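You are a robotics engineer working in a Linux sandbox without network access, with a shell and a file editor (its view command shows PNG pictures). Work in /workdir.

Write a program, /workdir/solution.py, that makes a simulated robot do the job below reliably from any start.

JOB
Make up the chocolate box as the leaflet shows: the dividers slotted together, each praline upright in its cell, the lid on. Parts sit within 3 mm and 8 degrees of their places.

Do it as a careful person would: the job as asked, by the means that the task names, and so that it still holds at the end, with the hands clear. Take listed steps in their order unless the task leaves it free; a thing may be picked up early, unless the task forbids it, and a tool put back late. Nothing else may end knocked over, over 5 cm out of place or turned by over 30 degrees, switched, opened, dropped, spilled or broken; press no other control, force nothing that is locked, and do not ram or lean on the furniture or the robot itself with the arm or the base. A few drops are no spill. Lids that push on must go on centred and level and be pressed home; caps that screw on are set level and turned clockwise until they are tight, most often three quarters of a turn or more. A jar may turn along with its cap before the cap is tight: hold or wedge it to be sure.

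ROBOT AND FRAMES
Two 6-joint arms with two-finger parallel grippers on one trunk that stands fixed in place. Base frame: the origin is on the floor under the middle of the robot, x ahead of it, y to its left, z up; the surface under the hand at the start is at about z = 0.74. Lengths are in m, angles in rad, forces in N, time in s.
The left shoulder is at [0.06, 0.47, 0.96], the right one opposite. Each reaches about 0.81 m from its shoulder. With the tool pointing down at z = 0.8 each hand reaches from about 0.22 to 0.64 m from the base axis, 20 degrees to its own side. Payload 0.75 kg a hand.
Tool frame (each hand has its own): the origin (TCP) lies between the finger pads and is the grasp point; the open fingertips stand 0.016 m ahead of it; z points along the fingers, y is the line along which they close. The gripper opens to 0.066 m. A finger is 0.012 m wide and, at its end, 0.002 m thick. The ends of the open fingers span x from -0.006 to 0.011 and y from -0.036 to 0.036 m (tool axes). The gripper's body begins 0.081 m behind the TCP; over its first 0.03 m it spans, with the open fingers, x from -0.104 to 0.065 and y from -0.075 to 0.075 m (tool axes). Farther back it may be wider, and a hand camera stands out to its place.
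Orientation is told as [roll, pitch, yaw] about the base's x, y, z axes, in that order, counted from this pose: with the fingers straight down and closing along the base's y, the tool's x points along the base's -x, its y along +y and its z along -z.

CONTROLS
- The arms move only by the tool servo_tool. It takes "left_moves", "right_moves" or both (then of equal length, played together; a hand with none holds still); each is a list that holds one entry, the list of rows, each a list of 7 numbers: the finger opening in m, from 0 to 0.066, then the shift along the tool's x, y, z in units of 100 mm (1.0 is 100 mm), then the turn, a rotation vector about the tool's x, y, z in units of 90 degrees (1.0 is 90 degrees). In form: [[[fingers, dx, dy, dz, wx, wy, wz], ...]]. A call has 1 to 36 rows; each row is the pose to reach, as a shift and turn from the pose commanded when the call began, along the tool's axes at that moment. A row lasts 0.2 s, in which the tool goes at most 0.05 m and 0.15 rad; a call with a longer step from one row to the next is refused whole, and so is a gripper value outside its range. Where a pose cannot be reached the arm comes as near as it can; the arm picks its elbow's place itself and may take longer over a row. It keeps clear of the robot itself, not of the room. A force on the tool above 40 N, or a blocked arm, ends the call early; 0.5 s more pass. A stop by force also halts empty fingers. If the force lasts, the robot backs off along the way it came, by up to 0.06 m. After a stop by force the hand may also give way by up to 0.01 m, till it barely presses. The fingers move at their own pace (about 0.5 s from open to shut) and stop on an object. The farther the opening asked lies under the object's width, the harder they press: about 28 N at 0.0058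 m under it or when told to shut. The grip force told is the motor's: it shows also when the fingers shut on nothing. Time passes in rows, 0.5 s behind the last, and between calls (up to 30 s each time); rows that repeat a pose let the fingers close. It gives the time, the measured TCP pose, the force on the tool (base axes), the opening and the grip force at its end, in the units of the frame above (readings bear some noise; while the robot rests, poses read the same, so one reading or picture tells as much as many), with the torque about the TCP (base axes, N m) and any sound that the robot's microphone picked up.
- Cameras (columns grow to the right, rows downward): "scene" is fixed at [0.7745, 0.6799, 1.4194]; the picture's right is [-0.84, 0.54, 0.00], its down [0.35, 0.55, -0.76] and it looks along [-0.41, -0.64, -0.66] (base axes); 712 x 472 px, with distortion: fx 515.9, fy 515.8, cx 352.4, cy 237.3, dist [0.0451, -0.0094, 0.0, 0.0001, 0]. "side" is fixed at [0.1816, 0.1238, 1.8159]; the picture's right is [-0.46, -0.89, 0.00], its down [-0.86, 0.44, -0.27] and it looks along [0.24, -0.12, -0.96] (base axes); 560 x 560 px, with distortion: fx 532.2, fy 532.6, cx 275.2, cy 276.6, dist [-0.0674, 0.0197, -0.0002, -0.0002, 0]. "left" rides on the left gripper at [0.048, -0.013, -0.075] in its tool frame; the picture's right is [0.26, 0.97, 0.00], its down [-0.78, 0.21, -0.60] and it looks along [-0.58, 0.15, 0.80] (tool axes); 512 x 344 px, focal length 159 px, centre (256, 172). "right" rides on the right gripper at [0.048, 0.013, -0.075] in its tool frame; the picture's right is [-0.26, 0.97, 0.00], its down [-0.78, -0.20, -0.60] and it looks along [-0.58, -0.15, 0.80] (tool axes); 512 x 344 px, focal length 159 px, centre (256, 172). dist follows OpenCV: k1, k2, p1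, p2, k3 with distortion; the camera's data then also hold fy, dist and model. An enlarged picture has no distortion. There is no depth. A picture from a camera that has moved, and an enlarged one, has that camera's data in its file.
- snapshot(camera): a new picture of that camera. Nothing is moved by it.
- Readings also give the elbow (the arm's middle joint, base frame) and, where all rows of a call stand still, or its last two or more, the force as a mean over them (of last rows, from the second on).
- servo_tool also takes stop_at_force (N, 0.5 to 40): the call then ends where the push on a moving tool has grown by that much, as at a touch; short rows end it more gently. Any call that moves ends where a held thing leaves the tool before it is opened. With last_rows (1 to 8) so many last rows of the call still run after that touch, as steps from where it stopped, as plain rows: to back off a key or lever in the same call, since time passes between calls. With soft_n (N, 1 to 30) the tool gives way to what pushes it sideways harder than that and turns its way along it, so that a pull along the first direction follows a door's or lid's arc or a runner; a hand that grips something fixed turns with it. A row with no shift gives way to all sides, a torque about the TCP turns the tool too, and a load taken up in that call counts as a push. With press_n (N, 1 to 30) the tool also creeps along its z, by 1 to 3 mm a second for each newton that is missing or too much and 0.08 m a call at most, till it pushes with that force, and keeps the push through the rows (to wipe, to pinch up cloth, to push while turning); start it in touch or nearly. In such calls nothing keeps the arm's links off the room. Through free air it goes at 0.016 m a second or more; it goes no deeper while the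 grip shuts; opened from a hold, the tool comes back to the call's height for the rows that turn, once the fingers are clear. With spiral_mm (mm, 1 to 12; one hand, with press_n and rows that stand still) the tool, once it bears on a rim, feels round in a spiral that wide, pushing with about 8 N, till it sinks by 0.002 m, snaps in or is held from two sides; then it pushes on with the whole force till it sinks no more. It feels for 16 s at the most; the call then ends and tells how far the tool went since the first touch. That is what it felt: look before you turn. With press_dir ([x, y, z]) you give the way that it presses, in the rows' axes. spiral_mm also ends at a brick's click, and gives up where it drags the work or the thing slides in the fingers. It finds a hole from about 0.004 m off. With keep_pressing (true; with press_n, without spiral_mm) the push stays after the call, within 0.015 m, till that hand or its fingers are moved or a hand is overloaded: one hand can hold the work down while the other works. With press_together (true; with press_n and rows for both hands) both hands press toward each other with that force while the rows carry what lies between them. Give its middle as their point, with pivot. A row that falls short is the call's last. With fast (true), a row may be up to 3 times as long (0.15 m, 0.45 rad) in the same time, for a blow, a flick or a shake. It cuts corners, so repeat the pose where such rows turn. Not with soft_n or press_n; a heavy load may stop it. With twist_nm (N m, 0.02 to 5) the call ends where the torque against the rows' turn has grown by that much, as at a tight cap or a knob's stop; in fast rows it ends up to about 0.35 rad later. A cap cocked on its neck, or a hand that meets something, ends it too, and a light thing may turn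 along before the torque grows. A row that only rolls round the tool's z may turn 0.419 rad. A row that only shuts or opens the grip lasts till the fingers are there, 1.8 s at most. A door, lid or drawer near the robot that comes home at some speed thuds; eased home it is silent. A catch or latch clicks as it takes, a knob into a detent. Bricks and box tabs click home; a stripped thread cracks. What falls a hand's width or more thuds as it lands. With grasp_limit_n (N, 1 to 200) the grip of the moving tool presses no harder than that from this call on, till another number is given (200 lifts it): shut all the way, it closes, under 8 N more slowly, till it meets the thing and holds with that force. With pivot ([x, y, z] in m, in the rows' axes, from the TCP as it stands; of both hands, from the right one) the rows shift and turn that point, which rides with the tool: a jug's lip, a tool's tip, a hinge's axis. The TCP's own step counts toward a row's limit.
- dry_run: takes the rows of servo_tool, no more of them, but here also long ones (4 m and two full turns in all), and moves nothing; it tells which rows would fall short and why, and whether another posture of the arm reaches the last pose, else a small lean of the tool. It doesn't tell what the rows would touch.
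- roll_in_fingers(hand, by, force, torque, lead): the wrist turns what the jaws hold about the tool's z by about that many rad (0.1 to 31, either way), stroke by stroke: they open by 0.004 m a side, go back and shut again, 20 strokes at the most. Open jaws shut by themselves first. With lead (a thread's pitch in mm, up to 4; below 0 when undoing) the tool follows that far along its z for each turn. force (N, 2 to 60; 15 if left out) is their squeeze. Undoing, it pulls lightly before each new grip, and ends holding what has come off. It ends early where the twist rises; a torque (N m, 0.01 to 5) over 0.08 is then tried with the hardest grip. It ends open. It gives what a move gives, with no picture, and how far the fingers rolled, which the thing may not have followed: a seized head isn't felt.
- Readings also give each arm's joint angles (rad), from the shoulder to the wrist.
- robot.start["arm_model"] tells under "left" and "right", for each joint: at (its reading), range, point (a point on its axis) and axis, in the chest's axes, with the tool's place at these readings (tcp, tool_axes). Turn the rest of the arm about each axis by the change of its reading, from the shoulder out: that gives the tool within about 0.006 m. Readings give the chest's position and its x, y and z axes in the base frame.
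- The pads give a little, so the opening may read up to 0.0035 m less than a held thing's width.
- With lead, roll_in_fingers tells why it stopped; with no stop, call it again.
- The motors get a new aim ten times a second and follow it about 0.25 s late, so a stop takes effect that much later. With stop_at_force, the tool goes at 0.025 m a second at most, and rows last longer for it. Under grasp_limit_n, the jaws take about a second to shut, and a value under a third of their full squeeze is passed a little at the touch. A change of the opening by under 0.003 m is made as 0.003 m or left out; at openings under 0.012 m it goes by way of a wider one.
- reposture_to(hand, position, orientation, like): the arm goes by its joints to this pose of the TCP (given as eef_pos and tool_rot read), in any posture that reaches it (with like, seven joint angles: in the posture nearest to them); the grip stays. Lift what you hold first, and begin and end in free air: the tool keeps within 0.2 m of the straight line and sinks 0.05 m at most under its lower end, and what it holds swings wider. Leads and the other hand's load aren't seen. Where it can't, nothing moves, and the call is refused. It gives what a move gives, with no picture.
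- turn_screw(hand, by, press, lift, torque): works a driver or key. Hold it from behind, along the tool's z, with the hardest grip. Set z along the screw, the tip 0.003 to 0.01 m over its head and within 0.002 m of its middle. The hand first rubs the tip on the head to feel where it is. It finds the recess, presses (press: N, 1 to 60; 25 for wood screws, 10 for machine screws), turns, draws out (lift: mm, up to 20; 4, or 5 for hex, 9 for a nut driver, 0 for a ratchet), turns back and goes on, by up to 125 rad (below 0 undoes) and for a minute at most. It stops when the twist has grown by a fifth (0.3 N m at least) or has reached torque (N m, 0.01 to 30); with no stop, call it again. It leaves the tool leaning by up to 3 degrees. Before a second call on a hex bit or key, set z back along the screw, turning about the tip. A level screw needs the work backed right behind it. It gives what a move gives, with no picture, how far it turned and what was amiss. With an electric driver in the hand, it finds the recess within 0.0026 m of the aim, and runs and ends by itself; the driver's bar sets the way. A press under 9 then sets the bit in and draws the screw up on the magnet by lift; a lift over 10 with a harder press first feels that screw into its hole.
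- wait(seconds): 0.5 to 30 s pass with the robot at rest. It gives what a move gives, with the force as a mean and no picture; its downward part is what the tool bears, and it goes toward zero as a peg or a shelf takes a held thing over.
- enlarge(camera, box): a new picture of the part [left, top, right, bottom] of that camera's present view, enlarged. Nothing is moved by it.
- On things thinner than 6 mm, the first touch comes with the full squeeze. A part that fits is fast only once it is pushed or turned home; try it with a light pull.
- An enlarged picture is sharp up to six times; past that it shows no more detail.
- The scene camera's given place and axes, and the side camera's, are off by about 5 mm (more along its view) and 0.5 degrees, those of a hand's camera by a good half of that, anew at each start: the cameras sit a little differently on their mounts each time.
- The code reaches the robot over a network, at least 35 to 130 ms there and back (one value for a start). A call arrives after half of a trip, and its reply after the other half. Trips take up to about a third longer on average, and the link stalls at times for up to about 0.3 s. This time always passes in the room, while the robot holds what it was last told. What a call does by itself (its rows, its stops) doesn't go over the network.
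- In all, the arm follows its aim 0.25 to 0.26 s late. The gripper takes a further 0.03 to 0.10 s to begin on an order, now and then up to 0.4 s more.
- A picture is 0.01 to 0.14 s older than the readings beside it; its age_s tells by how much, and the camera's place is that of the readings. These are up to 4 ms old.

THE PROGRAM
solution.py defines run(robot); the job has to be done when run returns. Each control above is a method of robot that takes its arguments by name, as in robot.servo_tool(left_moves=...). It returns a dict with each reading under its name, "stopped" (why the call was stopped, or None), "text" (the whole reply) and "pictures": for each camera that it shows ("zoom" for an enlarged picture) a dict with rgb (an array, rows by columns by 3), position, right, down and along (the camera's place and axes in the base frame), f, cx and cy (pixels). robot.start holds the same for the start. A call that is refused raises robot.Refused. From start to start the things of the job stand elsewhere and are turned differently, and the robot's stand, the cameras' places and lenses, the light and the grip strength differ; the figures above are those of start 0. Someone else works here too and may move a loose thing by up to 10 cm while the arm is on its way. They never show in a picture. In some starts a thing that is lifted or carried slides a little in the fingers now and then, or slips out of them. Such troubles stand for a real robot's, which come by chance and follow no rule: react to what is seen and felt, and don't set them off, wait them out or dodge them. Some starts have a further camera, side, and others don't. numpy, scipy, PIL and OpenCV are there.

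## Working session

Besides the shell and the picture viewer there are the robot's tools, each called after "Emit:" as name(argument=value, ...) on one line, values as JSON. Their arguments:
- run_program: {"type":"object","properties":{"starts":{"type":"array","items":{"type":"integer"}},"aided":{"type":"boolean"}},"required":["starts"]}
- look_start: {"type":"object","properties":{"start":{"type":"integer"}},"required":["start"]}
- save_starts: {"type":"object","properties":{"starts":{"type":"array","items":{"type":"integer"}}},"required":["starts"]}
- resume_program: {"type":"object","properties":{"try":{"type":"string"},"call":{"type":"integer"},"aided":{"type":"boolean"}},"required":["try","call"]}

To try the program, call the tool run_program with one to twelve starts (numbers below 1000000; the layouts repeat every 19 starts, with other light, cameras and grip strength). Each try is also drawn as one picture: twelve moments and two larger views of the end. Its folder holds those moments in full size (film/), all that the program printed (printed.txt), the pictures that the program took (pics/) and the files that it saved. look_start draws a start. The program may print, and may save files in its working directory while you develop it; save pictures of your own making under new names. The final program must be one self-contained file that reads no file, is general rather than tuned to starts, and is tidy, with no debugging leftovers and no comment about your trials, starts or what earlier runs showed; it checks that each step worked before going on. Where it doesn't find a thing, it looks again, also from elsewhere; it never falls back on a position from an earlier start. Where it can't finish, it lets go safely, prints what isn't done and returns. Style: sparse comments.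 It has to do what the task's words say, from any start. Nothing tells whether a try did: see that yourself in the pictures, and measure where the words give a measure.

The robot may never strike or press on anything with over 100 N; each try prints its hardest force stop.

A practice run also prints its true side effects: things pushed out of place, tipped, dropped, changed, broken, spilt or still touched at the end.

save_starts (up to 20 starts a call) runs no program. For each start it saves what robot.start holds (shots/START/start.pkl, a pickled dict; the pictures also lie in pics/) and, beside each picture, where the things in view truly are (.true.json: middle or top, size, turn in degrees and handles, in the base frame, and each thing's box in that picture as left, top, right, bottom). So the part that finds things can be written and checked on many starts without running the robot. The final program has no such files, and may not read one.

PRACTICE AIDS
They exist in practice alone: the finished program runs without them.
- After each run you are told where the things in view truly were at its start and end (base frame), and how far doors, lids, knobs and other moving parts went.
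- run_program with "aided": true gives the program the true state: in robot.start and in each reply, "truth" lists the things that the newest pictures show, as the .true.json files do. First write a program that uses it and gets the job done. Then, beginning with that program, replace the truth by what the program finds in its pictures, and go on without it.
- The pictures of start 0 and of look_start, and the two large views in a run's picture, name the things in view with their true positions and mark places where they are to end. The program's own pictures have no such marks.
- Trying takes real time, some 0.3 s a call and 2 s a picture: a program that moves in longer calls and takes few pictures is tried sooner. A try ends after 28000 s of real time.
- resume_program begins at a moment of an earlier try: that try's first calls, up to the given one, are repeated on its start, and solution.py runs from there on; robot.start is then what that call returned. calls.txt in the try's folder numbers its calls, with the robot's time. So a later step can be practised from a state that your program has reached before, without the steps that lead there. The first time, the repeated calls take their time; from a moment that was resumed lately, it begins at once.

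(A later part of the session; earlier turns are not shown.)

```bash
cd /workdir && cat src/80_pralines*
```

```text
# ---------------------------------------------------------------- pralines

# As the leaflet shows it: the box's x runs to the right, and the far row comes first.
FILLING = [(colour, Pose([0.04 * k - 0.06, y, FLOOR + CUP_HEIGHT]))
           for y, row in ((0.02, (RED, GOLD, BLUE, WHITE)), (-0.02, (BLUE, WHITE, GOLD, RED)))
           for k, colour in enumerate(row)]
GENTLE = 4
PACKING_DEPTH, TURNING_DEPTH = -1 * MM, 4 * MM
YAWS = np.arange(0, 360, 7.5) * DEG
UPRIGHT, LYING = 14 * DEG, 55 * DEG
IN_FINGERS = (1.5 * MM, 1.5 * MM, 1.5 * MM, 0.06, 0.06, 1e-3)
IN_CELL = (4 * MM, 4 * MM, 0.3 * MM, 0.01, 0.01, 1e-3)


def around(centre, R, depth, aside=0):
    """Tool pose whose fingertips reach depth past the centre, and stand so far aside of it."""
    return Pose(centre - R @ (PAD - [aside, 0, depth]), R)


def cell_clearance(place, points, spare=1):
    """How far the lowest of these points (box axes) stays above what surrounds a cell; spare widens the surroundings."""
    inside = (np.abs(points[:, :2] - place.p[:2]) < (19 - spare * np.array([2.5, 1])) * MM).all(1)
    over_wall = (np.abs(points[:, :2]) > (np.array([79, 39]) - spare) * MM).any(1)
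    return (points[:, 2] - np.where(over_wall, RIM, np.where(inside, FLOOR, FLOOR + DIVIDER_HEIGHT))).min()


class PralineWork:
    """Finds the pralines, stands fallen ones up and sets them in their cells."""

    def __init__(self, table):
        self.table, self.arm = table, table.right
        self.loose, self.held, self.errand, self.lost_at, self.delivered = [], None, None, None, False
        self.grips = 0

    def choose_hand(self, point):
        """The right hand, unless the point is a stretch for it and nearer to the left one."""
        to_left, to_right = (norm((point - arm.chain.shoulder)[:2]) for arm in self.table.arms)
        self.arm, other = self.table.arms if to_right > max(to_left, 0.68) else self.table.arms[::-1]
        self.table.park(other)
        return self.arm

    # ------------------------------------------------------------ looking

    def examine(self, point):
        table, arm = self.table, self.choose_hand(point)
        table.chart()
        poses = [table.viewpoint(arm, point, 0.17, side, slant)
                 for side, slant in ((0, 0), (0.8, 0.4), (-0.8, 0.4), (0.4, 0.4), (-0.4, 0.4), (0, 0.5))]
        poses = [pose for pose in poses if pose and table.clearance(pose, WIDE) > 0.02]

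        def worth(pair):
            a, b = ((pose @ arm.mount).p - point for pose in pair)
            return min(norm(a / norm(a) - b / norm(b)), 0.6) - 1.5 * (norm(a) + norm(b))

        arm.opening = WIDE
        poses = max(combinations(poses, 2), key=worth, default=poses)
        views = [table.zoom(arm, [point], 0.03) for pose in poses if table.visit(arm, pose)]
        if not views:
            log('no view of',point*1e3)  #DBG
            return None
        sweet = Praline(views, point)
        if not sweet.real and 0 < len(self.lacking()) < 3:
            sweet = Praline(views, point, self.lacking(), others=[(BOX, table.box)])
        log('examine',[v.n for v in views],(point*1e3).round(),sweet.colour,sweet.pose.p*1e3,round(sweet.pose.tilt/DEG),round(sweet.quality,2),round(sweet.fit.share,2)); [keep(v,[(PRALINE[sweet.colour],sweet.pose)],[sweet.fit]) for v in views]  #DBG
        return sweet if sweet.real and abs(sweet.pose.p[2] - TABLE - 0.014) < 0.012 else None

    def note(self, sweet):
        if sweet and all(norm(sweet.pose.p - other.pose.p) > 0.015 for other in self.loose):
            self.loose.append(sweet)
        self.table.sweets = [each.pose.p for each in self.loose]

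    def forget(self, sweet):
        self.loose = [each for each in self.loose if each is not sweet]
        self.note(None)

    def unfilled(self):
        return [(colour, place) for colour, place in FILLING if all(place is not at for _, at in self.table.packed)]

    def lacking(self):
        """The colours of the pralines that are neither packed nor known; one that lies cup up may be of any."""
        plain = Counter(sweet.colour for sweet in self.loose if sweet.pose.tilt < 110 * DEG)
        lacking = Counter(colour for colour, _ in self.unfilled()) - plain
        return list(lacking) if lacking.total() + plain.total() > len(self.loose) else []

    def collect(self, points, tried):
        """Examines these places until all pralines are known; tells whether they are."""
        for point in points:
            known = [(sweet.pose.p, 0.018) for sweet in self.loose] + [(other, 0.01) for other in tried]
            if self.lacking() and all(norm((point - other)[:2]) > near for other, near in known):
                tried.append(point)
                self.note(self.examine(point))
        return not self.lacking()

    def search(self, near=None):
        table, tried = self.table, []
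        near = np.r_[table.right.chain.shoulder[:2] + [0.38, 0.25] if near is None else near[:2], TABLE]
        arm = self.choose_hand(near)
        arm.opening, self.lost_at = WIDE, None
        for views in table.searches(arm, near):
            table.box = table.box_in(views) or table.box
            if self.collect(table.sweets_in(views), tried):
                return True
            self.choose_hand(near)
        return False

    def from_above(self, *angles):
        """Both hands' views of the box, the left one's with the first of these sides and rolls that it reaches."""
        table = self.table
        return table.overlook(lambda: [table.viewpoint(table.left, table.box.p + UP * RIM, 0.21, side, roll=roll, ahead=0.25)
                                       for side, roll in angles])

    def take_stock(self):
        if not self.collect(list(self.table.sweets), []):
            self.search()

    # ------------------------------------------------------------ taking

    def holds(self):
        return self.arm.opening == 0 and 0.018 < self.arm.gap < 0.031

    def close_on(self, pose, tool):
        arm = self.arm
        arm.opening = 0.038
        arm.line(tool + UP * 0.02, tool + UP * 0.012, step=0.008)
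        arm.line(tool, step=0.006)
        arm.trim(tool, PAD, (1.2, 1.2, 0.9), 12)
        self.held = Pose(arm.pose.inv @ pose.p * [1, 0, 1], arm.pose.R.T @ pose.R)
        arm.grip(0, grasp_limit_n=GENTLE)
        self.grips += 1
        log('  gripped',round(arm.gap*1e3,1),self.held.p*1e3,arm.reply[arm.side+'_grip_force'])  #DBG
        if not self.holds():
            arm.grip(0.038)
            arm.line(arm.pose + UP * 0.03)

    def take(self, sweet, errand, *grip):
        """Lifts a praline off the table, with a grip as for around; errand is what is to be done with it."""
        table, arm, centre = self.table, self.arm, sweet.pose.p
        self.forget(sweet)
        arm.opening, self.lost_at, self.errand = 0.05, centre, errand
        table.travel(arm, around(centre, *grip) + UP * 0.035)
        view = table.zoom(arm, [centre], 0.028)
        seen = Praline([view], centre, [sweet.colour], [sweet.pose.R[:, 2]], 2 * MM, [(BOX, table.box)])
        log('take',sweet.colour,view.n,(seen.pose.p-centre)*1e3,round(seen.pose.tilt/DEG),round(seen.quality,2),round(seen.fit.share,2)); keep(view,[(PRALINE[sweet.colour],seen.pose)],[seen.fit])  #DBG
        if seen.real:
            ray = seen.pose.p - view.pose.p
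            centre = seen.pose.p + ray * 0.75 * (centre - seen.pose.p)[2] / ray[2]
            self.close_on(Pose(centre, sweet.pose.R), around(centre, *grip))
        if self.holds():
            arm.line(arm.pose + UP * 0.012, arm.pose + UP * 0.045, step=0.012)

    def can_work(self, tool):
        return self.table.clearance(tool, 0.04) > 1.5 * MM and self.reaches(tool, 0.59)

    def reaches(self, tool, most):
        return self.arm.can(tool, most) and self.arm.can(tool + UP * 0.045, most)

    def awkwardness(self, tool):
        twist = wrap(heading(tool.R[:, 1]) - np.pi / 2 - self.arm.bearing(tool.p))
        return (max(self.arm.stretch(tool) - 0.55, 0) / 0.025) ** 2 + 0.3 * twist ** 2

    # ------------------------------------------------------------ standing up

    def stand_up(self, sweet, stuck=()):
        """Takes a praline to a free spot, as near to upright as one turn of the wrist allows."""
        axis, options = sweet.pose.R[:, 2], []
        self.choose_hand(sweet.pose.p)
        for yaw in YAWS:
            for lean in np.r_[-40:30:10, 30:56:5] * DEG:
                R = pointing_down(yaw, lean)
                cost = 6 * (R[:, 1] @ axis) ** 2 + self.awkwardness(around(sweet.pose.p, R, TURNING_DEPTH)) + lean ** 2
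                for end in np.arange(-40, 46, 5) * DEG:
                    left = np.arccos(np.clip((pointing_down(yaw, end) @ R.T @ axis)[2], -1, 1))
                    options.append((cost + 8 * left + end ** 2, yaw, lean, end))
        self.table.chart(sweet.pose.p)
        can_take = cache(lambda yaw, lean: self.can_work(around(sweet.pose.p, pointing_down(yaw, lean), TURNING_DEPTH)))
        spot = cache(self.free_spot)
        for _, yaw, lean, end in sorted(options):
            if can_take(yaw, lean) and spot(end):
                log('stand_up',round(sweet.pose.tilt/DEG),(np.array([yaw,lean,end])/DEG).round(),spot(end)[0]*1e3)  #DBG
                errand = partial(self.set_down, sweet.colour, *spot(end))
                return self.take(sweet, errand, pointing_down(yaw, lean), TURNING_DEPTH)
        return self.pick_out(sweet, [*stuck, sweet])

    def pick_out(self, sweet, stuck):
        """Takes a hemmed-in praline to a free spot by any grip of either hand, or else the one that is in the way."""
        table, options = self.table, []
        for self.arm, yaw, lean, roll in product(table.arms, YAWS, np.arange(-4, 5) * 10 * DEG, np.arange(-2, 3) * 10 * DEG):
            R = pointing_down(yaw, lean) @ turn([roll, 0, 0])
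            cost = self.awkwardness(around(sweet.pose.p, R, 0)) + lean ** 2 + 20 * roll ** 2
            options += [(cost + abs(aside) / 4, self.arm, (R, 2 * MM, aside * MM)) for aside in (0, -4, 4)]
        for _, self.arm, grip in sorted(options, key=lambda option: option[0]):
            if self.can_work(around(sweet.pose.p, *grip)):
                log('PICK_OUT',self.arm.side,sweet.colour,table.box.inv@sweet.pose.p*1e3,round(sweet.pose.tilt/DEG),(np.arcsin(grip[0][2,:2])/DEG).round(),grip[2]*1e3)  #DBG
                table.park(table.right if self.arm is table.left else table.left)
                return self.take(sweet, partial(self.set_down, sweet.colour, *self.free_spot(0)), *grip)
        return self.stand_up(self.in_the_way(sweet, stuck), stuck)

    def in_the_way(self, sweet, stuck):
        """The praline that lies right beside this one, or where the leaning hand has to be."""
        hand = sweet.pose.p - about_z(self.choose_hand(sweet.pose.p).bearing(sweet.pose.p)) @ [0.08, 0, 0]
        distances = {each: min(norm(each.pose.p - hand), 2 * norm(each.pose.p - sweet.pose.p))
                     for each in self.loose if each not in stuck}
        log('IN_THE_WAY',self.table.box.inv@sweet.pose.p*1e3,list(distances.values()))  #DBG
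        if min(distances.values(), default=1) > 0.1:
            raise Trouble("a praline is out of reach")
        return min(distances, key=distances.get)

    def free_spot(self, lean):
        """A point on open ground, and tool axes with this lean that reach it."""
        for point in self.table.open_ground(self.arm):
            tools = [around(point + UP * 0.014, pointing_down(yaw, lean), TURNING_DEPTH) for yaw in YAWS[::2]]
            for tool in sorted(tools, key=self.awkwardness)[:12]:
                if self.can_work(tool):
                    return point, tool.R
        return None

    def set_down(self, colour, point, R):
        arm = self.arm
        lower = -corners(PRALINE[colour], Pose(R=R @ self.held.R))[:, 2].min()
        tool = Pose(point + UP * (lower + 2 * MM) - R @ self.held.p, R)
        arm.carry(tool + UP * 0.05)
        arm.line(tool, step=0.008)
        arm.trim(tool, PAD, (9, 9, 1.5), 4)
        arm.grip(0.04)
        arm.line(arm.pose + UP * 0.04)
        sweet = self.examine(point + UP * CUP_HEIGHT)
        if sweet and sweet.pose.tilt < 30 * DEG:
            sweet.pose = Pose(sweet.pose.p)
        self.note(sweet)
        self.lost_at, self.grips = None if sweet else point, 0

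    # ------------------------------------------------------------ packing

    def lowering(self, place, tool, gap=0.025):
        """The tool raised till its slightly opened fingers clear the cell, and by how much; leaning, it wanders more."""
        spare = 0.5 * MM + 4 * MM * norm(tool.R[:2, 2])
        rise = max(0, spare - cell_clearance(place, (self.table.box.inv @ tool) @ finger_points(max(gap, 0.025) + 0.0035)))
        return tool + UP * rise, rise

    def plan(self, sweet, place):
        """Cost and tool axes for taking and for setting down, with the same lean."""
        table, options = self.table, []
        table.chart(sweet.pose.p)
        for lean in np.arange(0, 41, 5) * DEG:
            ends = [self.lowering(place, around(table.box @ place.p, pointing_down(yaw, lean), PACKING_DEPTH))
                    for yaw in table.box.yaw + YAWS[::2]]
            ends = [(self.awkwardness(tool) + fall / (4 * MM), tool) for tool, fall in ends]
            ends.sort(key=lambda each: each[0])
            starts = [around(sweet.pose.p, pointing_down(yaw, lean), PACKING_DEPTH) for yaw in YAWS[::2]]
            starts.sort(key=self.awkwardness)
            end = next((each for each in ends[:8] if self.reaches(each[1], 0.595)), None)
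            start = next((tool for tool in starts[:14] if self.can_work(tool)), None)
            if start and end:
                options.append((end[0] + 0.5 * self.awkwardness(start) + 5 * lean ** 2, start.R, end[1].R))
        return min(options, key=lambda option: option[0], default=None)

    def pack(self, colour, place):
        self.delivered, self.grips = False, 0
        for _ in range(40):
            try:
                if self.holds():
                    self.errand()
                elif self.lost_at is not None:
                    self.retrieve(colour, place)
                elif not self.delivered:
                    self.fetch(colour, place)
                elif self.settle(colour, place):
                    return self.table.packed.append((PRALINE[colour], place))
            except Stopped:
                self.lost_at = self.arm.pose.p
        raise Trouble("a praline could not be set in its cell")

    def fetch(self, colour, place):
        fitting = [sweet for sweet in self.loose if sweet.colour == colour and sweet.pose.tilt < UPRIGHT]
        tipped = [sweet for sweet in self.loose if sweet.pose.tilt >= UPRIGHT]
        if not fitting and tipped:
            return self.stand_up(min(tipped, key=lambda each: (each.colour != colour, each.pose.tilt)))
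        if not fitting:
            self.loose = []
            if not self.search() and all(sweet.colour != colour for sweet in self.loose):
                raise Trouble("a praline is not found")
            return None
        sweet = min(fitting, key=lambda each: norm(each.pose.p - self.table.right.chain.shoulder))
        sweet.pose = Pose(sweet.pose.p)
        self.choose_hand(sweet.pose.p)
        plan = self.plan(sweet, place)
        if plan is None or plan[0] > 12 and norm(sweet.pose.p - self.arm.chain.shoulder) > 0.65:
            return self.stand_up(sweet)
        log('PACK',colour,place.p*1e3,round(plan[0],1),[(np.array([heading(R[:,1])-np.pi/2-self.table.box.yaw,np.arccos(-R[2,2])])/DEG).round() for R in plan[1:]])  #DBG
        return self.take(sweet, partial(self.put, colour, place, plan[2]), plan[1], PACKING_DEPTH + min(self.grips, 3) * MM)

    def see_box(self, arm, things=()):
        table = self.table
        pose = table.track_box(table.zoom(arm, corners(BOX, table.box)), things)
        table.box = pose or table.box
        return pose is not None

    def put(self, colour, place, R):
        table, arm = self.table, self.arm
        arm.carry(Pose(table.box @ place.p + UP * 0.045 - R @ self.held.p, R))
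        guess = along_axis(arm.pose @ self.held.p, arm.pose.R @ self.held.R[:, 2])
        if not self.see_box(arm, [(PRALINE[colour], guess)]):
            table.chart()
            point = next(table.open_ground(arm))
            self.errand = partial(self.set_down, colour, point, pointing_down(arm.bearing(point), np.arccos(-R[2, 2])))
            self.errand()
            return table.bring_box(arm)
        view = table.zoom(arm, [guess.p], 0.016)
        fit = Fit.best([view], PRALINE[colour], [guess, guess + UP * -0.004], [CUP, colour], IN_FINGERS, (5, 2.5, 1.5, 1))
        log('  in hand',view.n,round(arm.gap*1e3,1),self.held.p*1e3,arm.pose.inv@fit.pose.p*1e3,round(fit.pose.tilt/DEG),round(fit.share,2)); keep(view,[(PRALINE[colour],fit.pose)],[fit])  #DBG
        if fit.share > 0.4:
            self.held.p = arm.pose.inv @ fit.pose.p * [1, 0.5, 1]
        return self.release(place, R)

    def release(self, place, R):
        table, arm = self.table, self.arm
        at = self.held.p - [0.4 * MM, 0, 0]
        tool, fall = self.lowering(place, Pose(table.box @ place.p + UP * 1.5 * MM - R @ at, R), arm.gap)
        self.delivered, self.lost_at = True, None
        for attempt in range(3):
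            if attempt:
                arm.line(arm.pose + UP * 0.03, step=0.008)
                arm.anchor()
            goal = tool + UP * (0.5 + attempt) * MM
            arm.line(goal + UP * 0.012, step=0.008)
            arm.trim(goal + UP * 0.012, at, (1, 1, 2), 6)
            arm.line(goal, step=0.004)
            if arm.trim(goal, at, (0.6, 0.6, 1), 12):
                break
        log('  release',round(fall*1e3+1.5,1),(table.box.inv@(arm.pose@at)-place.p)*1e3,arm.force)  #DBG
        arm.relax(arm.gap + 0.0032)
        log('  opened',round(arm.gap*1e3,1),(table.box.inv@(arm.pose@at)-place.p)*1e3)  #DBG
        arm.line(arm.pose + UP * 0.02, step=0.007)
        arm.opening = WIDE
        arm.line(arm.pose + UP * 0.03)

    def in_cell(self, views, colour, place):
        box = self.table.box
        others = [(BOX, box)] + [(shape, box @ at) for shape, at in self.table.packed if norm(at.p - place.p) > MM]
        return Fit(views, PRALINE[colour], box @ place, [CUP, colour], IN_CELL, (6, 3, 1.5, 1), others=others)

    def locate(self, colour, place):
        """Where the praline stands in its cell, or None."""
        table, arm = self.table, self.arm
        for side in (None, 0, 0.7, -0.7):
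            if side is not None:
                arm.opening = WIDE
                table.visit(arm, table.viewpoint(arm, table.box @ place.p, 0.16, side))
            if not self.see_box(arm):
                table.find_box(arm)
                continue
            view = table.zoom(arm, [table.box @ place.p], 0.02)
            fit = self.in_cell([view], colour, place)
            log('  LANDED',colour,view.n,(table.box.inv@fit.pose.p-place.p)*1e3,round(fit.share,2),fit.count,true_miss(table,colour,place)); keep(view,[(PRALINE[colour],fit.pose)],[fit])  #DBG
            if fit.share > 0.3:
                return fit.pose
        return None

    def settle(self, colour, place):
        """Tells whether the praline stands in its cell."""
        pose = self.locate(colour, place)
        self.delivered, self.lost_at = False, None if pose else self.table.box.p
        return pose is not None

    # ------------------------------------------------------------ after a slip

    def retrieve(self, colour, place):
        """Looks for a lost praline on the table, unless it was lost over its cell, and then in the box."""
        if not self.delivered and self.search(self.lost_at):
            return None
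        for _ in range(8):
            sweet = self.stray()
            if not sweet or sweet.colour == colour and sweet.pose.tilt < LYING and norm(sweet.pose.p - place.p) < 0.011:
                self.choose_hand(self.table.box.p)
                self.delivered, self.lost_at = self.delivered or self.locate(colour, place) is not None, None
                return None
            self.arm, self.delivered, self.lost_at = self.table.left, False, self.table.box.p
            with suppress(Stopped):
                self.fish_out(sweet)
            if self.holds():
                return self.table.park(self.table.right)
        raise Trouble("a praline could not be lifted out of the box")

    def stray(self):
        """A praline (box axes) that has fallen into a cell or onto the dividers, or None."""
        table, views = self.table, []
        table.station()
        for roll in (1.3, -1.3):
            views.append(self.from_above((0, roll), (0, roll / 2), (0, 0))[0])
            views[-1].pose = table.box.inv @ views[-1].pose
        points = [place.p for _, place in self.unfilled()]
        points += list(np.array(cuboid(range(-60, 61, 20), (-20, 0, 20), (35,))) * MM)
        found = [Praline(views, point, self.lacking() or DOMES, others=[(BOX, Pose())] + table.packed) for point in points]
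        packed = [place.p for shape, place in table.packed if shape in PRALINE.values()]
        found = [sweet for sweet in found if sweet.real and 0.01 < sweet.pose.p[2] < 0.042
                 and all(norm(sweet.pose.p - other) > 0.015 for other in packed)]
        log('STRAY',[v.n for v in views],[(s.colour,(s.pose.p*1e3).round().tolist(),round(s.pose.tilt/DEG),round(float(s.quality),2),round(s.fit.share,2)) for s in sorted(found,key=lambda s:-s.quality-s.fit.share)[:4]],true_stray(table,views,self.lacking()))  #DBG
        return max(found, key=lambda sweet: sweet.quality + sweet.fit.share, default=None)

    def fish_out(self, sweet):
        """Lifts a praline out of the box; where the fingers don't fit round it, it is only nudged to where they do."""
        table, arm = self.table, self.arm
        place = min((place for _, place in FILLING), key=lambda each: norm(each.p - sweet.pose.p))
        first = last = sweet.pose.p - UP * 2 * MM
        gap, yaws = 0.029, YAWS[::2]
        if sweet.pose.p[2] < 22 * MM:
            miss, to_wall = sweet.pose.p - place.p, np.sign(place.p) * (np.abs(place.p) > [0.04, 0, 1])
            across = min(np.eye(3)[:2], key=lambda axis: abs(axis @ miss) + 2 * MM * abs(axis @ to_wall))
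            if abs(across @ miss) > 2.5 * MM and sweet.pose.tilt < LYING:
                log('  FISH nudge',miss*across*1e3)  #DBG
                return self.nudge(sweet.colour, place, miss * across)
            first = place.p + miss * [1, 1, 0] + UP * 6 * MM
            last = first - (miss + to_wall * MM) * across - UP * 7 * MM
            gap, yaws = 0.0265, heading(across) + np.array([-90, 90]) * DEG

        def cost(R):
            tool = around(last, R, 0)
            rub = max(0, -cell_clearance(place, tool @ finger_points(gap), 0))
            return not self.reaches(table.box @ tool, 0.6), rub / MM + self.awkwardness(table.box @ tool)

        R = min(map(pointing_down, yaws), key=cost)
        table.chart()
        self.errand = partial(self.set_down, sweet.colour, *self.free_spot(0))
        arm.opening = gap
        table.travel(arm, table.box @ around(first, R, -0.03))
        if not self.see_box(arm):
            return None
        for point, tries in ((first + UP * 0.012, 12), (first, 3), (last, 2)):
            arm.line(table.box @ around(point, R, 0), step=0.003)
            arm.trim(table.box @ around(point, R, 0), PAD, (0.6, 0.6, 0.8), tries)
        log('  FISH',round(heading(-R[:,0])/DEG),round(gap*1e3,1),round(arm.gap*1e3,1),last*1e3,(table.box.inv@(arm.pose@PAD)-last)*1e3,arm.force)  #DBG
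        held = arm.pose.inv @ table.box @ sweet.pose
        self.held = Pose(held.p * [1, 0, 1], held.R)
        arm.grip(0, grasp_limit_n=GENTLE)
        log('    shut',round(arm.gap*1e3,1),table.box.inv@(arm.pose@PAD)*1e3)  #DBG
        if not self.holds():
            arm.relax(gap)
        return arm.line(arm.pose + UP * 0.02, arm.pose + UP * 0.05, step=0.007)

    # ------------------------------------------------------------ centring, with the left hand

    def off_centre(self, tolerance):
        """Colours, places and misses of the pralines that stand off the middle of their cells."""
        table = self.table
        views = self.from_above((0, 0), (0.4, 0), (-0.4, 0))
        fits = [(colour, place, self.in_cell(views, colour, place)) for colour, place in FILLING]
        misses = [(colour, place, (table.box.inv @ fit.pose.p - place.p) * [1, 1, 0])
                  for colour, place, fit in fits if fit.share > 0.25]
        for c,p,f in fits: log(' CELL',c,views[0].n,views[1].n,p.p[:2]*1e3,(table.box.inv@f.pose.p-p.p)*1e3,round(f.share,2),f.count,true_miss(table,c,p)); [keep(v,[(PRALINE[c],f.pose)],[f]) for v in views]  #DBG
        return [each for each in misses if norm(each[2]) > tolerance]

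    def nudge(self, colour, place, miss):
        """Takes the dome loosely between the fingertips, as low as the cell allows, and closes them over the middle."""
        table, arm = self.table, self.table.left
        radii, heights = np.array(DOMES[colour]).T * MM
        yaw = round(heading(miss) / (45 * DEG)) * 45 * DEG
        for height in np.arange(4 * MM, heights[-1] - 2 * MM, 0.3 * MM):
            gap = 2 * np.interp(height, heights, radii) + 2.6 * MM
            ways = [around(place.p + UP * height, pointing_down(yaw + side * 90 * DEG), 0) for side in (-1, 1)]
            points = np.vstack([(tool + shift) @ finger_points(gap) for tool in ways for shift in (0, 0.7 * miss)])
            if cell_clearance(place, points) > -MM:
                break
        homeward = arm.chain.shoulder - table.box.p
        tool = max(ways, key=lambda way: (arm.can(table.box @ way, 0.6), (table.box @ way).R[:, 0] @ homeward))
        arm.opening = gap
        table.travel(arm, table.box @ (tool + 0.7 * miss) + UP * 0.03)
        if not self.see_box(arm):
            return
        for shift, tries in ((0.7 * miss + UP * 0.012, 12), (0.7 * miss, 3), (0, 8)):
            arm.line(table.box @ (tool + shift), step=0.004)
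            arm.trim(table.box @ (tool + shift), PAD, (0.6, 0.6, 0.8), tries)
            log('  nudge at',(table.box.inv@(arm.pose@PAD)-place.p)*1e3,(arm.pose@PAD-table.box@(tool+shift)@PAD)*1e3,round(arm.gap*1e3,1),arm.force)  #DBG
        arm.relax(gap - 5 * MM, grasp_limit_n=GENTLE)
        grabbed=arm.gap,arm.reply['left_grip_force']  #DBG
        arm.relax(max(gap, arm.gap + 0.0032))
        log('  NUDGE',colour,place.p[:2]*1e3,miss*1e3,round(yaw/DEG),round(height*1e3,1),round(gap*1e3,1),round(grabbed[0]*1e3,1),grabbed[1],(table.box.inv@(arm.pose@PAD)-place.p)*1e3,round(arm.gap*1e3,1),arm.reply['left_grip_force'])  #DBG
        arm.line(arm.pose + UP * 0.015, arm.pose + UP * 0.04, step=0.007)
```

```bash
cd /workdir && cat dev/hdr.py && cat src/70_table.py src/90_run.py
```

```text
import pickle,time
np.set_printoptions(suppress=True,linewidth=200,precision=2)
GM=[];LAG=[];TRIM=[];PICS=[];LOG=[]
Pose.__repr__=lambda s:'<%s %s>'%((s.p*1e3).round(1),np.degrees(turn_of(s.R)).round(1))
def log(*a):
    LOG.append(' '.join(str(round(x,3)) if isinstance(x,float) else str(x) for x in a))
    try: open('log.txt','a').write(LOG[-1]+'\n')
    except Exception: pass
def _name(s):
    s=list(s)
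    return [k for k,v in globals().items() if k.isupper() and (isinstance(v,list) or hasattr(v,'parts')) and k not in('PICS','LOG') and len(list(v))>1 and list(v)[0] is s[0]][:1]
def keep(view,items=(),fits=()):
    PICS[view.n].setdefault('drawn',[]).append(dict(pose=(view.pose.p,view.pose.R),items=[(_name(s),p.p,p.R) for s,p in items],marks=[e for f in fits for v,P,e,n in getattr(f,'marks',[]) if v is view]))
def dump(c,**kw):
    pickle.dump(dict(pics=PICS,lag=LAG,log=LOG,cal=[(a.offsets,a.mount.p,a.mount.R) for a in c.arms],box=c.box and (c.box.p,c.box.R),**kw),open('z.pkl','wb'))
def _truth(table):
    try: return table.robot.snapshot(camera='scene').get('truth') if 'truth' in table.robot.start else None
    except Exception: return None
def true_miss(table,colour,place):
    T=_truth(table)
    if not T: return ''
    b=[t for t in T if t['name']=='chocolate box']
    if not b: return 'nobox'
    B=turned_like(flat(*b[0]['centre'][:2],TABLE,b[0]['yaw']*DEG),table.box); B=flat(*B.p,B.yaw+np.clip(wrap(table.box.yaw-B.yaw),-.4*DEG,.4*DEG))
    P=[(B.inv@np.array(t['centre'])-place.p,t['tilt']) for t in T if 'praline' in t['name']]
    p=min(P,key=lambda p:norm(p[0][:2]),default=None)
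    S=[round(wrap(t['yaw']-b[0]['yaw']-90,180)) for t in T if 'short' in t['name'] and norm(np.array(t['centre'])-b[0]['centre'])<.06]
    return 'TRUE',p and ((p[0][:2]*1e3).round(1).tolist(),p[1]),S
def true_lid(table):
    return [(t['centre'],t['yaw'],t['tilt']) for t in _truth(table) or [] if t['name'] in('chocolate box','chocolate box lid')]
def true_stray(table,views,colours):
    T=_truth(table); out=None
    b=[t for t in T or [] if t['name']=='chocolate box']
    if b:
        B=turned_like(flat(*b[0]['centre'][:2],TABLE,b[0]['yaw']*DEG),table.box); B=flat(*B.p,B.yaw+np.clip(wrap(table.box.yaw-B.yaw),-.4*DEG,.4*DEG))
        out=[(t['name'][:4],(B.inv@np.array(t['centre'])*1e3).round().tolist(),t['tilt']) for t in T if 'praline' in t['name']]
        out=[o for o in out if abs(o[1][0])<130 and abs(o[1][1])<90 and all(norm(np.array(o[1])*MM-at.p)>.008 for s,at in table.packed if s in PRALINE.values())]
    PICS[views[0].n]['stray']=dict(ns=[v.n for v in views],poses=[(v.pose.p,v.pose.R) for v in views],colours=colours,packed=[(_name(s) or [c for c in PRALINE if PRALINE[c] is s],at.p,at.R) for s,at in table.packed],truth=out)
    return 'TRUE',out
# ---------------------------------------------------------------- what stands where; the box

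TIP = 16 * MM
PAD = np.array([2.5 * MM, 0, TIP])
RESTING = (0.02, 0.02, 6 * MM, 5 * DEG, 5 * DEG, 0.2)
LEVEL = (0.02, 0.02, 0.7 * MM, 0.3 * DEG, 0.3 * DEG, 0.2)


def pinch(x, y, z, yaw, lean=0.0):
    """Tool pose with the fingertips at this point."""
    return Pose([x, y, z], pointing_down(yaw, lean)) @ Pose([0, 0, -TIP])


def apart(a, b):
    """Distance and angle between two poses of a thing whose ends are alike."""
    change = (b.inv @ turned_like(a, b)).vector
    return norm(change[:3]), norm(change[3:])


def both_ways(pose):
    return [pose, pose @ flat(0, 0, 0, np.pi)]


def hand_coloured(rgb):
    dark = ((rgb.max(-1) < 90) & (likeness(rgb, RED) < 0.5)).astype(np.uint8)
    return cv2.dilate(cv2.morphologyEx(dark, cv2.MORPH_OPEN, np.ones((3, 3))), np.ones((7, 7)))


class Table(Cell):
    def __init__(self, robot):
        super().__init__(robot)
        self.lid, self.dividers, self.sweets, self.packed = None, {LONG: [], SHORT: []}, [], []
        self.holders, self.relief = [], None

    # ------------------------------------------------------------ finding

    def searches(self, arm, near):
        """Sets of pictures of a growing area."""
        views = []
        for side, slant in ((0, 0), (0.6, 0.3), (-0.6, 0.3)):
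            if self.visit(arm, self.viewpoint(arm, near, 0.3, side, slant)):
                views.append(self.look(arm))
                yield views
        for each in self.arms:
            self.park(each)
        yield self.survey()

    def close_up(self, arm, shape, guess, stuffs, sigma, reach=(6, 3, 1.5, 1), others=()):
        view = self.zoom(arm, corners(shape, guess))
        fit = Fit([view], shape, guess, stuffs, sigma, reach, others=others)
        log('close',arm.side,view.n,fit.pose,round(fit.share,2),fit.count); keep(view,[(shape,fit.pose)],[fit])  #DBG
        return fit

    def clear_ground(self, *spared):
        things = [(self.box, 163, 83), (self.lid, 168, 88)]
        things += [(pose, kind.length, 20) for kind, poses in self.dividers.items() for pose in poses]
        clear = (self.front > 0) & (GRID[..., 0] < 0.72) & ~self.leaflet
        for pose, length, width in things:
            if pose is not None and not any(pose is other for other in spared):
                clear &= ~footprint(pose, length + 20, width + 24)
        return clear

    def chart(self, spared=None):
        """Notes how high things stand on the table, but for the praline at spared."""
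        heights = np.where(self.mats, BOARD, TABLE) + np.minimum(np.cumsum(self.leaflet, 0) * CELL * 2.2, 0.2)
        heights[~self.clear_ground(self.box) & (self.front > 0) & (GRID[..., 0] < 0.72) & ~self.leaflet] = BOARD + 0.04
        for pose in self.holders:
            heights[footprint(pose, 110, 36) & self.mats] = BOARD + 0.04
        heights[footprint(self.box, 169, 89)] = TABLE + RIM
        for point in self.sweets:
            if spared is None or norm(point - spared) > 0.012:
                heights[np.linalg.norm(GRID - point[:2], axis=-1) < 0.016] = point[2] + 0.013
        self.relief = heights.astype(np.float32)

    def clearance(self, tool, gap):
        points = tool @ np.vstack([finger_points(gap), HAND_POINTS])
        at = np.clip(np.round((points[:, :2] - GRID[0, 0]) / CELL).astype(int), 0, np.array(GRID.shape[:2]) - 1)
        return (points[:, 2] - self.relief[at[:, 0], at[:, 1]]).min()

    def open_ground(self, arm):
        """Points between the shoulders on level ground with room round them, the handiest first."""
        ground = self.relief
        uneven = (cv2.morphologyEx(ground, cv2.MORPH_GRADIENT, np.ones((3, 3))) > 0) | (ground > BOARD + MM)
        uneven |= (self.front < 0.02) | (np.abs(GRID[..., 1]) > abs(arm.chain.shoulder[1]))
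        room = cv2.distanceTransform((~uneven).astype(np.uint8), cv2.DIST_L2, 3) * CELL
        value = np.minimum(room, 0.07) - 2 * (np.linalg.norm(GRID - arm.chain.shoulder[:2], axis=-1) - 0.43) ** 2
        value -= 0.02 * np.abs(GRID[..., 1] - 0.25 * arm.outward) + (room < 0.02)
        for _ in range(6):
            at = np.unravel_index(value.argmax(), value.shape)
            value[np.linalg.norm(GRID - GRID[at], axis=-1) < 0.05] = -9
            yield np.r_[GRID[at], ground[at]]

    def let_go(self, arm):
        """Sets down what the hand still holds, and parks it."""
        if arm.opening == 0 and arm.gap > 0.3 * MM:
            self.chart()
            point = next(self.open_ground(arm))
            self.travel(arm, pinch(*point + UP * 0.017, arm.bearing(point)))
            arm.grip(0.04)
        self.rise(arm)
        arm.opening = WIDE
        self.park(arm)

    def box_in(self, views):
        for guess in [self.box] + box_candidates(views, bool(self.packed)):
            fit = Fit(views, BOX, turned_like(guess, self.box), [RED], FREE, (8, 4, 2), 4 * MM, self.contents(guess))
            if fit.share > 0.55 and not (self.lid and norm(fit.pose.p - self.lid.p) < 0.06):
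                return level(fit.pose, fit.pose.p[2])
        return None

    def find_box(self, arm):
        for views in self.searches(arm, self.box.p):
            guess = self.box_in(views)
            if guess:
                self.box = guess
                self.visit(arm, self.viewpoint(arm, guess.p + UP * RIM / 2, 0.22))
                fit = self.close_up(arm, BOX, guess, [RED], FREE, others=self.contents(guess))
                if fit.share > 0.7:
                    self.box = fit.pose
                    return
        raise Trouble("the box is not found")

    def sweets_in(self, views):
        views = [copy(view) for view in views]
        for view in views:
            view.hidden = view.hidden.copy()
            for shape, pose in ((BOX, self.box), (LID, self.lid)):
                if pose and view.depth(corners(shape, pose)).min() > 0:
                    view.paint(view.hidden, corners(shape, pose))
        return praline_candidates(views, self.clear_ground())

    def contents(self, box):
        return [(shape, box @ place) for shape, place in self.packed]

    def lid_in(self, views):
        guesses = [guess + UP * rise for guess in lid_candidates(views)
                   for rise in ((0,) if norm(guess.p - self.box.p) > 0.1 else (0, 0.012, 0.024))]
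        return Fit.best(views, LID, guesses, [RED, GOLD], RESTING, (8, 5, 3, 2), 4 * MM).pose if guesses else None

    def find_dividers(self, views, kind):
        self.dividers[kind] = []
        clear = self.clear_ground(self.lid) & (np.linalg.norm(GRID - self.left.chain.shoulder[:2], axis=-1) < 0.66)
        if self.lid:
            clear &= ~footprint(self.lid, 184, 60)
        guesses = divider_candidates(views, kind.length, clear)[:1 if kind is LONG else 3]
        self.dividers[kind] = [Fit(views, kind, guess, [SHINE], STANDING, (3, 2), 3 * MM).pose for guess in guesses]

    def take_stock(self):
        views = self.survey()
        own = [view for view in views if view.pose.p[1] > -0.05]
        self.front = table_front(views)
        self.mats, self.leaflet = ground_marks(views)
        self.mats &= ~footprint(self.box, 185, 105)
        self.lid = self.lid_in(own)
        self.find_dividers(own, LONG)
        self.find_dividers(own, SHORT)
        self.holders = self.dividers[LONG] + self.dividers[SHORT]
        self.sweets = self.sweets_in(views)
        log('stock',.16-self.front[0,340],self.lid,list(self.dividers.values()),np.array(self.sweets)[:,:2].round(3).tolist())  #DBG

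    # ------------------------------------------------------------ the box

    def standing_things(self):
        taken = ~self.clear_ground(self.box)
        for sweet in self.sweets[:9]:
            taken |= np.linalg.norm(GRID - sweet[:2], axis=-1) < 0.022
        return taken

    def work_spot(self):
        """A place on the bare table where both hands reach all of the box."""
        taken = (self.standing_things() | self.mats | (self.front < 4 * MM)).astype(np.float32)
        left, right = (arm.chain.shoulder[:2] for arm in self.arms)
        facing = np.arctan2(GRID[..., 1] - left[1], GRID[..., 0] - left[0])

        def score(mean):
            R = about_z(mean.yaw)[:2, :2]
            to_left = np.max([np.linalg.norm(GRID + R @ [x, 0] - left, axis=-1) for x in (-0.04, 0.04)], 0)
            to_right = np.max([np.linalg.norm(GRID + R @ [x, y] - right, axis=-1)
                               for x in (-0.06, 0.06) for y in (-0.02, 0.02)], 0)
            cost = ((np.maximum(to_left - 0.53, 0) / 0.03) ** 2 + (np.maximum(to_right - 0.6, 0) / 0.06) ** 2
                    + (wrap(mean.yaw - facing, np.pi) / 0.8) ** 2)
            return 8 - cost - 3000 * mean(taken, border(163, 83, -99, 4)) - 30 * mean(taken, border(163, 83, -99, 14))

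        value, spot = matches(score, TABLE, 1, 0, np.arange(0, 180, 7.5) * DEG)[0]
        log('spot',spot,value)  #DBG
        if value < -8:
            raise Trouble("there is no room for the box")
        return spot

    def bring_box(self, arm):
        for _ in range(6):
            try:
                self.find_box(arm)
                distance, angle = apart(self.box, self.spot)
                if distance < 0.012 and angle < 6 * DEG:
                    return
                self.carry_box(arm, self.spot)
            except Stopped:
                self.let_go(arm)
        raise Trouble("the box could not be brought within reach")

    def carry_box(self, arm, spot):
        walls = [(x, y, 0) for x in range(-50, 51, 20) for y in (-40.25, 40.25)] + cuboid((-80.25, 80.25), (-10, 10), (90,))
        depth, opening = (8 * MM, 0.013) if self.packed else (14 * MM, 0.03)
        options = []
        for x, y, yaw in walls:
            for lean in np.arange(0, 0.65, 0.1):
                for back in (0, 180):
                    grip = pinch(x * MM, y * MM, RIM - depth, (yaw + back) * DEG, lean)
                    for goal in both_ways(spot) + [flat(*spot.p + [0.06, 0, 0], self.box.yaw)]:
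                        stretch = max(arm.stretch(self.box @ grip), arm.stretch(goal @ grip))
                        cost = (np.hypot(x, y) / 50) ** 2 + (lean / 0.3) ** 2 + (max(stretch - 0.53, 0) / 0.03) ** 2
                        cost += abs(wrap(goal.yaw - self.box.yaw)) + 50 * (apart(goal, spot)[0] > 0.01)
                        options += [(cost, grip, goal)] if stretch < 0.58 else []
        options.sort(key=lambda option: option[0])
        for _, grip, goal in options:
            spin = wrap(goal.yaw - self.box.yaw)
            way = [flat(*(self.box.p + (goal.p - self.box.p) * k), self.box.yaw + spin * k) for k in np.linspace(0, 1, 7)]
            if all(arm.can(pose @ grip + UP * 0.03, 0.59) for pose in way):
                break
        else:
            raise Trouble("the box is out of reach")
        taken = self.standing_things()
        lift = UP * (0.04 if any((footprint(pose, 175, 95) & taken).any() for pose in way) else 0.018)
        log('carry',grip,goal,lift)  #DBG
        arm.opening = 0.03
        self.travel(arm, self.box @ grip + UP * 0.03)
        fit = self.close_up(arm, BOX, self.box, [RED], STANDING, others=self.contents(self.box))
        arm.opening = opening
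        if fit.share < 0.7:
            return
        arm.line(fit.pose @ grip + UP * 0.018, fit.pose @ grip)
        arm.trim(fit.pose @ grip, within=(1.5, 1.5, 1.5))
        arm.grip(0, grasp_limit_n=200)
        log('wall',arm.gap)  #DBG
        if 0.4 * MM < arm.gap < 4 * MM:
            arm.line(arm.pose + lift, *[pose @ grip + lift for pose in way[1:]])
            arm.line(goal @ grip + UP * MM, step=0.008)
            self.box = goal
        arm.grip(min(opening, 0.02))
        arm.line(arm.pose + UP * 0.035)
        arm.opening = WIDE

    def station(self):
        """Sets the right hand's camera beside the box."""
        for side in (0, 0.3, -0.3):
            pose = self.viewpoint(self.right, self.box.p + UP * RIM, 0.33, side, 0.45, ahead=0.45)
            self.right.opening = WIDE
            if pose and (norm(pose.p - self.right.pose.p) < 0.03 or self.visit(self.right, pose)):
                return
        raise Trouble("there is no view of the box")

    def track_box(self, view, things=()):
        """The box's pose, if it is still near where it was last seen."""
        guess, others = level(self.box, TABLE), self.contents(self.box) + list(things)
        fit = Fit([view], BOX, guess, [RED], LEVEL, (8, 4, 2, 1), others=others)
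        if fit.share < 0.72:
            nearby = [guess @ Pose(shift) for shift in np.array(cuboid((-9, 9), (-6, 6), (0,))) * MM]
            other = Fit.best([view], BOX, nearby, [RED], LEVEL, (8, 4, 2, 1), others=others)
            fit = other if other.count > fit.count else fit
        log('  watch',view.n,fit.pose,round(fit.share,2),fit.count); keep(view,[(BOX,fit.pose)],[fit])  #DBG
        return fit.pose if fit.share > 0.6 else None

    def watch(self, things=()):
        """Both hands' views of the box and of things at it, in the left arm's frame; None if the box is gone."""
        views, poses = [], []
        points = np.vstack([corners(BOX, self.box)] + [corners(*thing) for thing in things])
        for arm in self.arms:
            views.append(self.zoom(arm, points))
            poses.append(self.track_box(views[-1], things))
            if poses[-1] is None:
                return None
        self.box = poses[0]
        views[1].pose = poses[0] @ poses[1].inv @ views[1].pose
        self.mask(views[1], self.right)
        views[1].hidden &= hand_coloured(views[1].rgb)
        return views

    def overlook(self, poses, things=()):
        """Watches the box and things in it (box axes), with the left hand at the first of poses() that it reaches."""
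        for _ in range(3):
            self.left.opening = WIDE
            if any(pose and self.left.can(pose, 0.6) and self.visit(self.left, pose) for pose in poses()):
                views = self.watch([(shape, self.box @ place) for shape, place in things])
                if views:
                    return views
                self.recover_box()
        raise Trouble("the box is not seen")

    def recover_box(self):
        """Finds the box with the right hand and sets it back, while the left one waits aside."""
        self.park(self.left)
        self.bring_box(self.right)
        self.station()


# ---------------------------------------------------------------- the job

def steps(table):
    sweets, shorts = PralineWork(table), [DividerStep(table, SHORT, place) for place in SHORT_PLACES]

    def set_out():
        table.park(table.right)
        table.spot = table.work_spot()
        table.bring_box(table.left)
        table.box = turned_like(table.box, flat(0, 0, 0, -np.pi / 2))
        table.park(table.left)
        table.station()

    def pralines():
        for colour, place in sweets.unfilled():
            sweets.pack(colour, place)

    def squaring():
        table.station()
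        for tolerance in np.linspace(2.3, 3.2, 6) * MM:
            for short in shorts:
                short.straighten()
            misses = sweets.off_centre(tolerance)
            if not misses:
                return
            for miss in misses:
                with suppress(Stopped):
                    sweets.nudge(*miss)
        raise Trouble("a praline could not be centred")

    return [("finding the box", table.calibrate),
            ("finding the parts", table.take_stock),
            ("finding the pralines", sweets.take_stock),
            ("bringing the box within reach", set_out),
            ("the long divider", DividerStep(table, LONG, LONG_PLACE).run),
            *[(f"short divider {k + 1}", short.run) for k, short in enumerate(shorts)],
            ("the pralines", pralines),
            ("checking the filling", squaring),
            ("the lid", LidStep(table).run)]


def persist(step):
    for _ in range(2):
        try:
            return step()
        except Stopped:
            continue
    return step()


def run(robot):
    table = Table(robot)
    left_to_do = steps(table)
    try:
        while left_to_do:
            table.tag=left_to_do[0][0]; log('STEP',table.tag,table.left.reply['t'])  #DBG
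            persist(left_to_do[0][1])
            left_to_do.pop(0)
        print("The chocolate box is made up.")
    except Exception as trouble:
        import traceback; log(traceback.format_exc())  #DBG
        print(f"Giving up: {trouble}. Not done: {', '.join(name for name, _ in left_to_do)}.")
    for arm in table.arms:
        try:
            persist(partial(table.let_go, arm))
        except (Trouble, robot.Refused) as trouble:
            print(f"The {arm.side} hand is not clear: {trouble}.")
    dump(table)  #DBG
```

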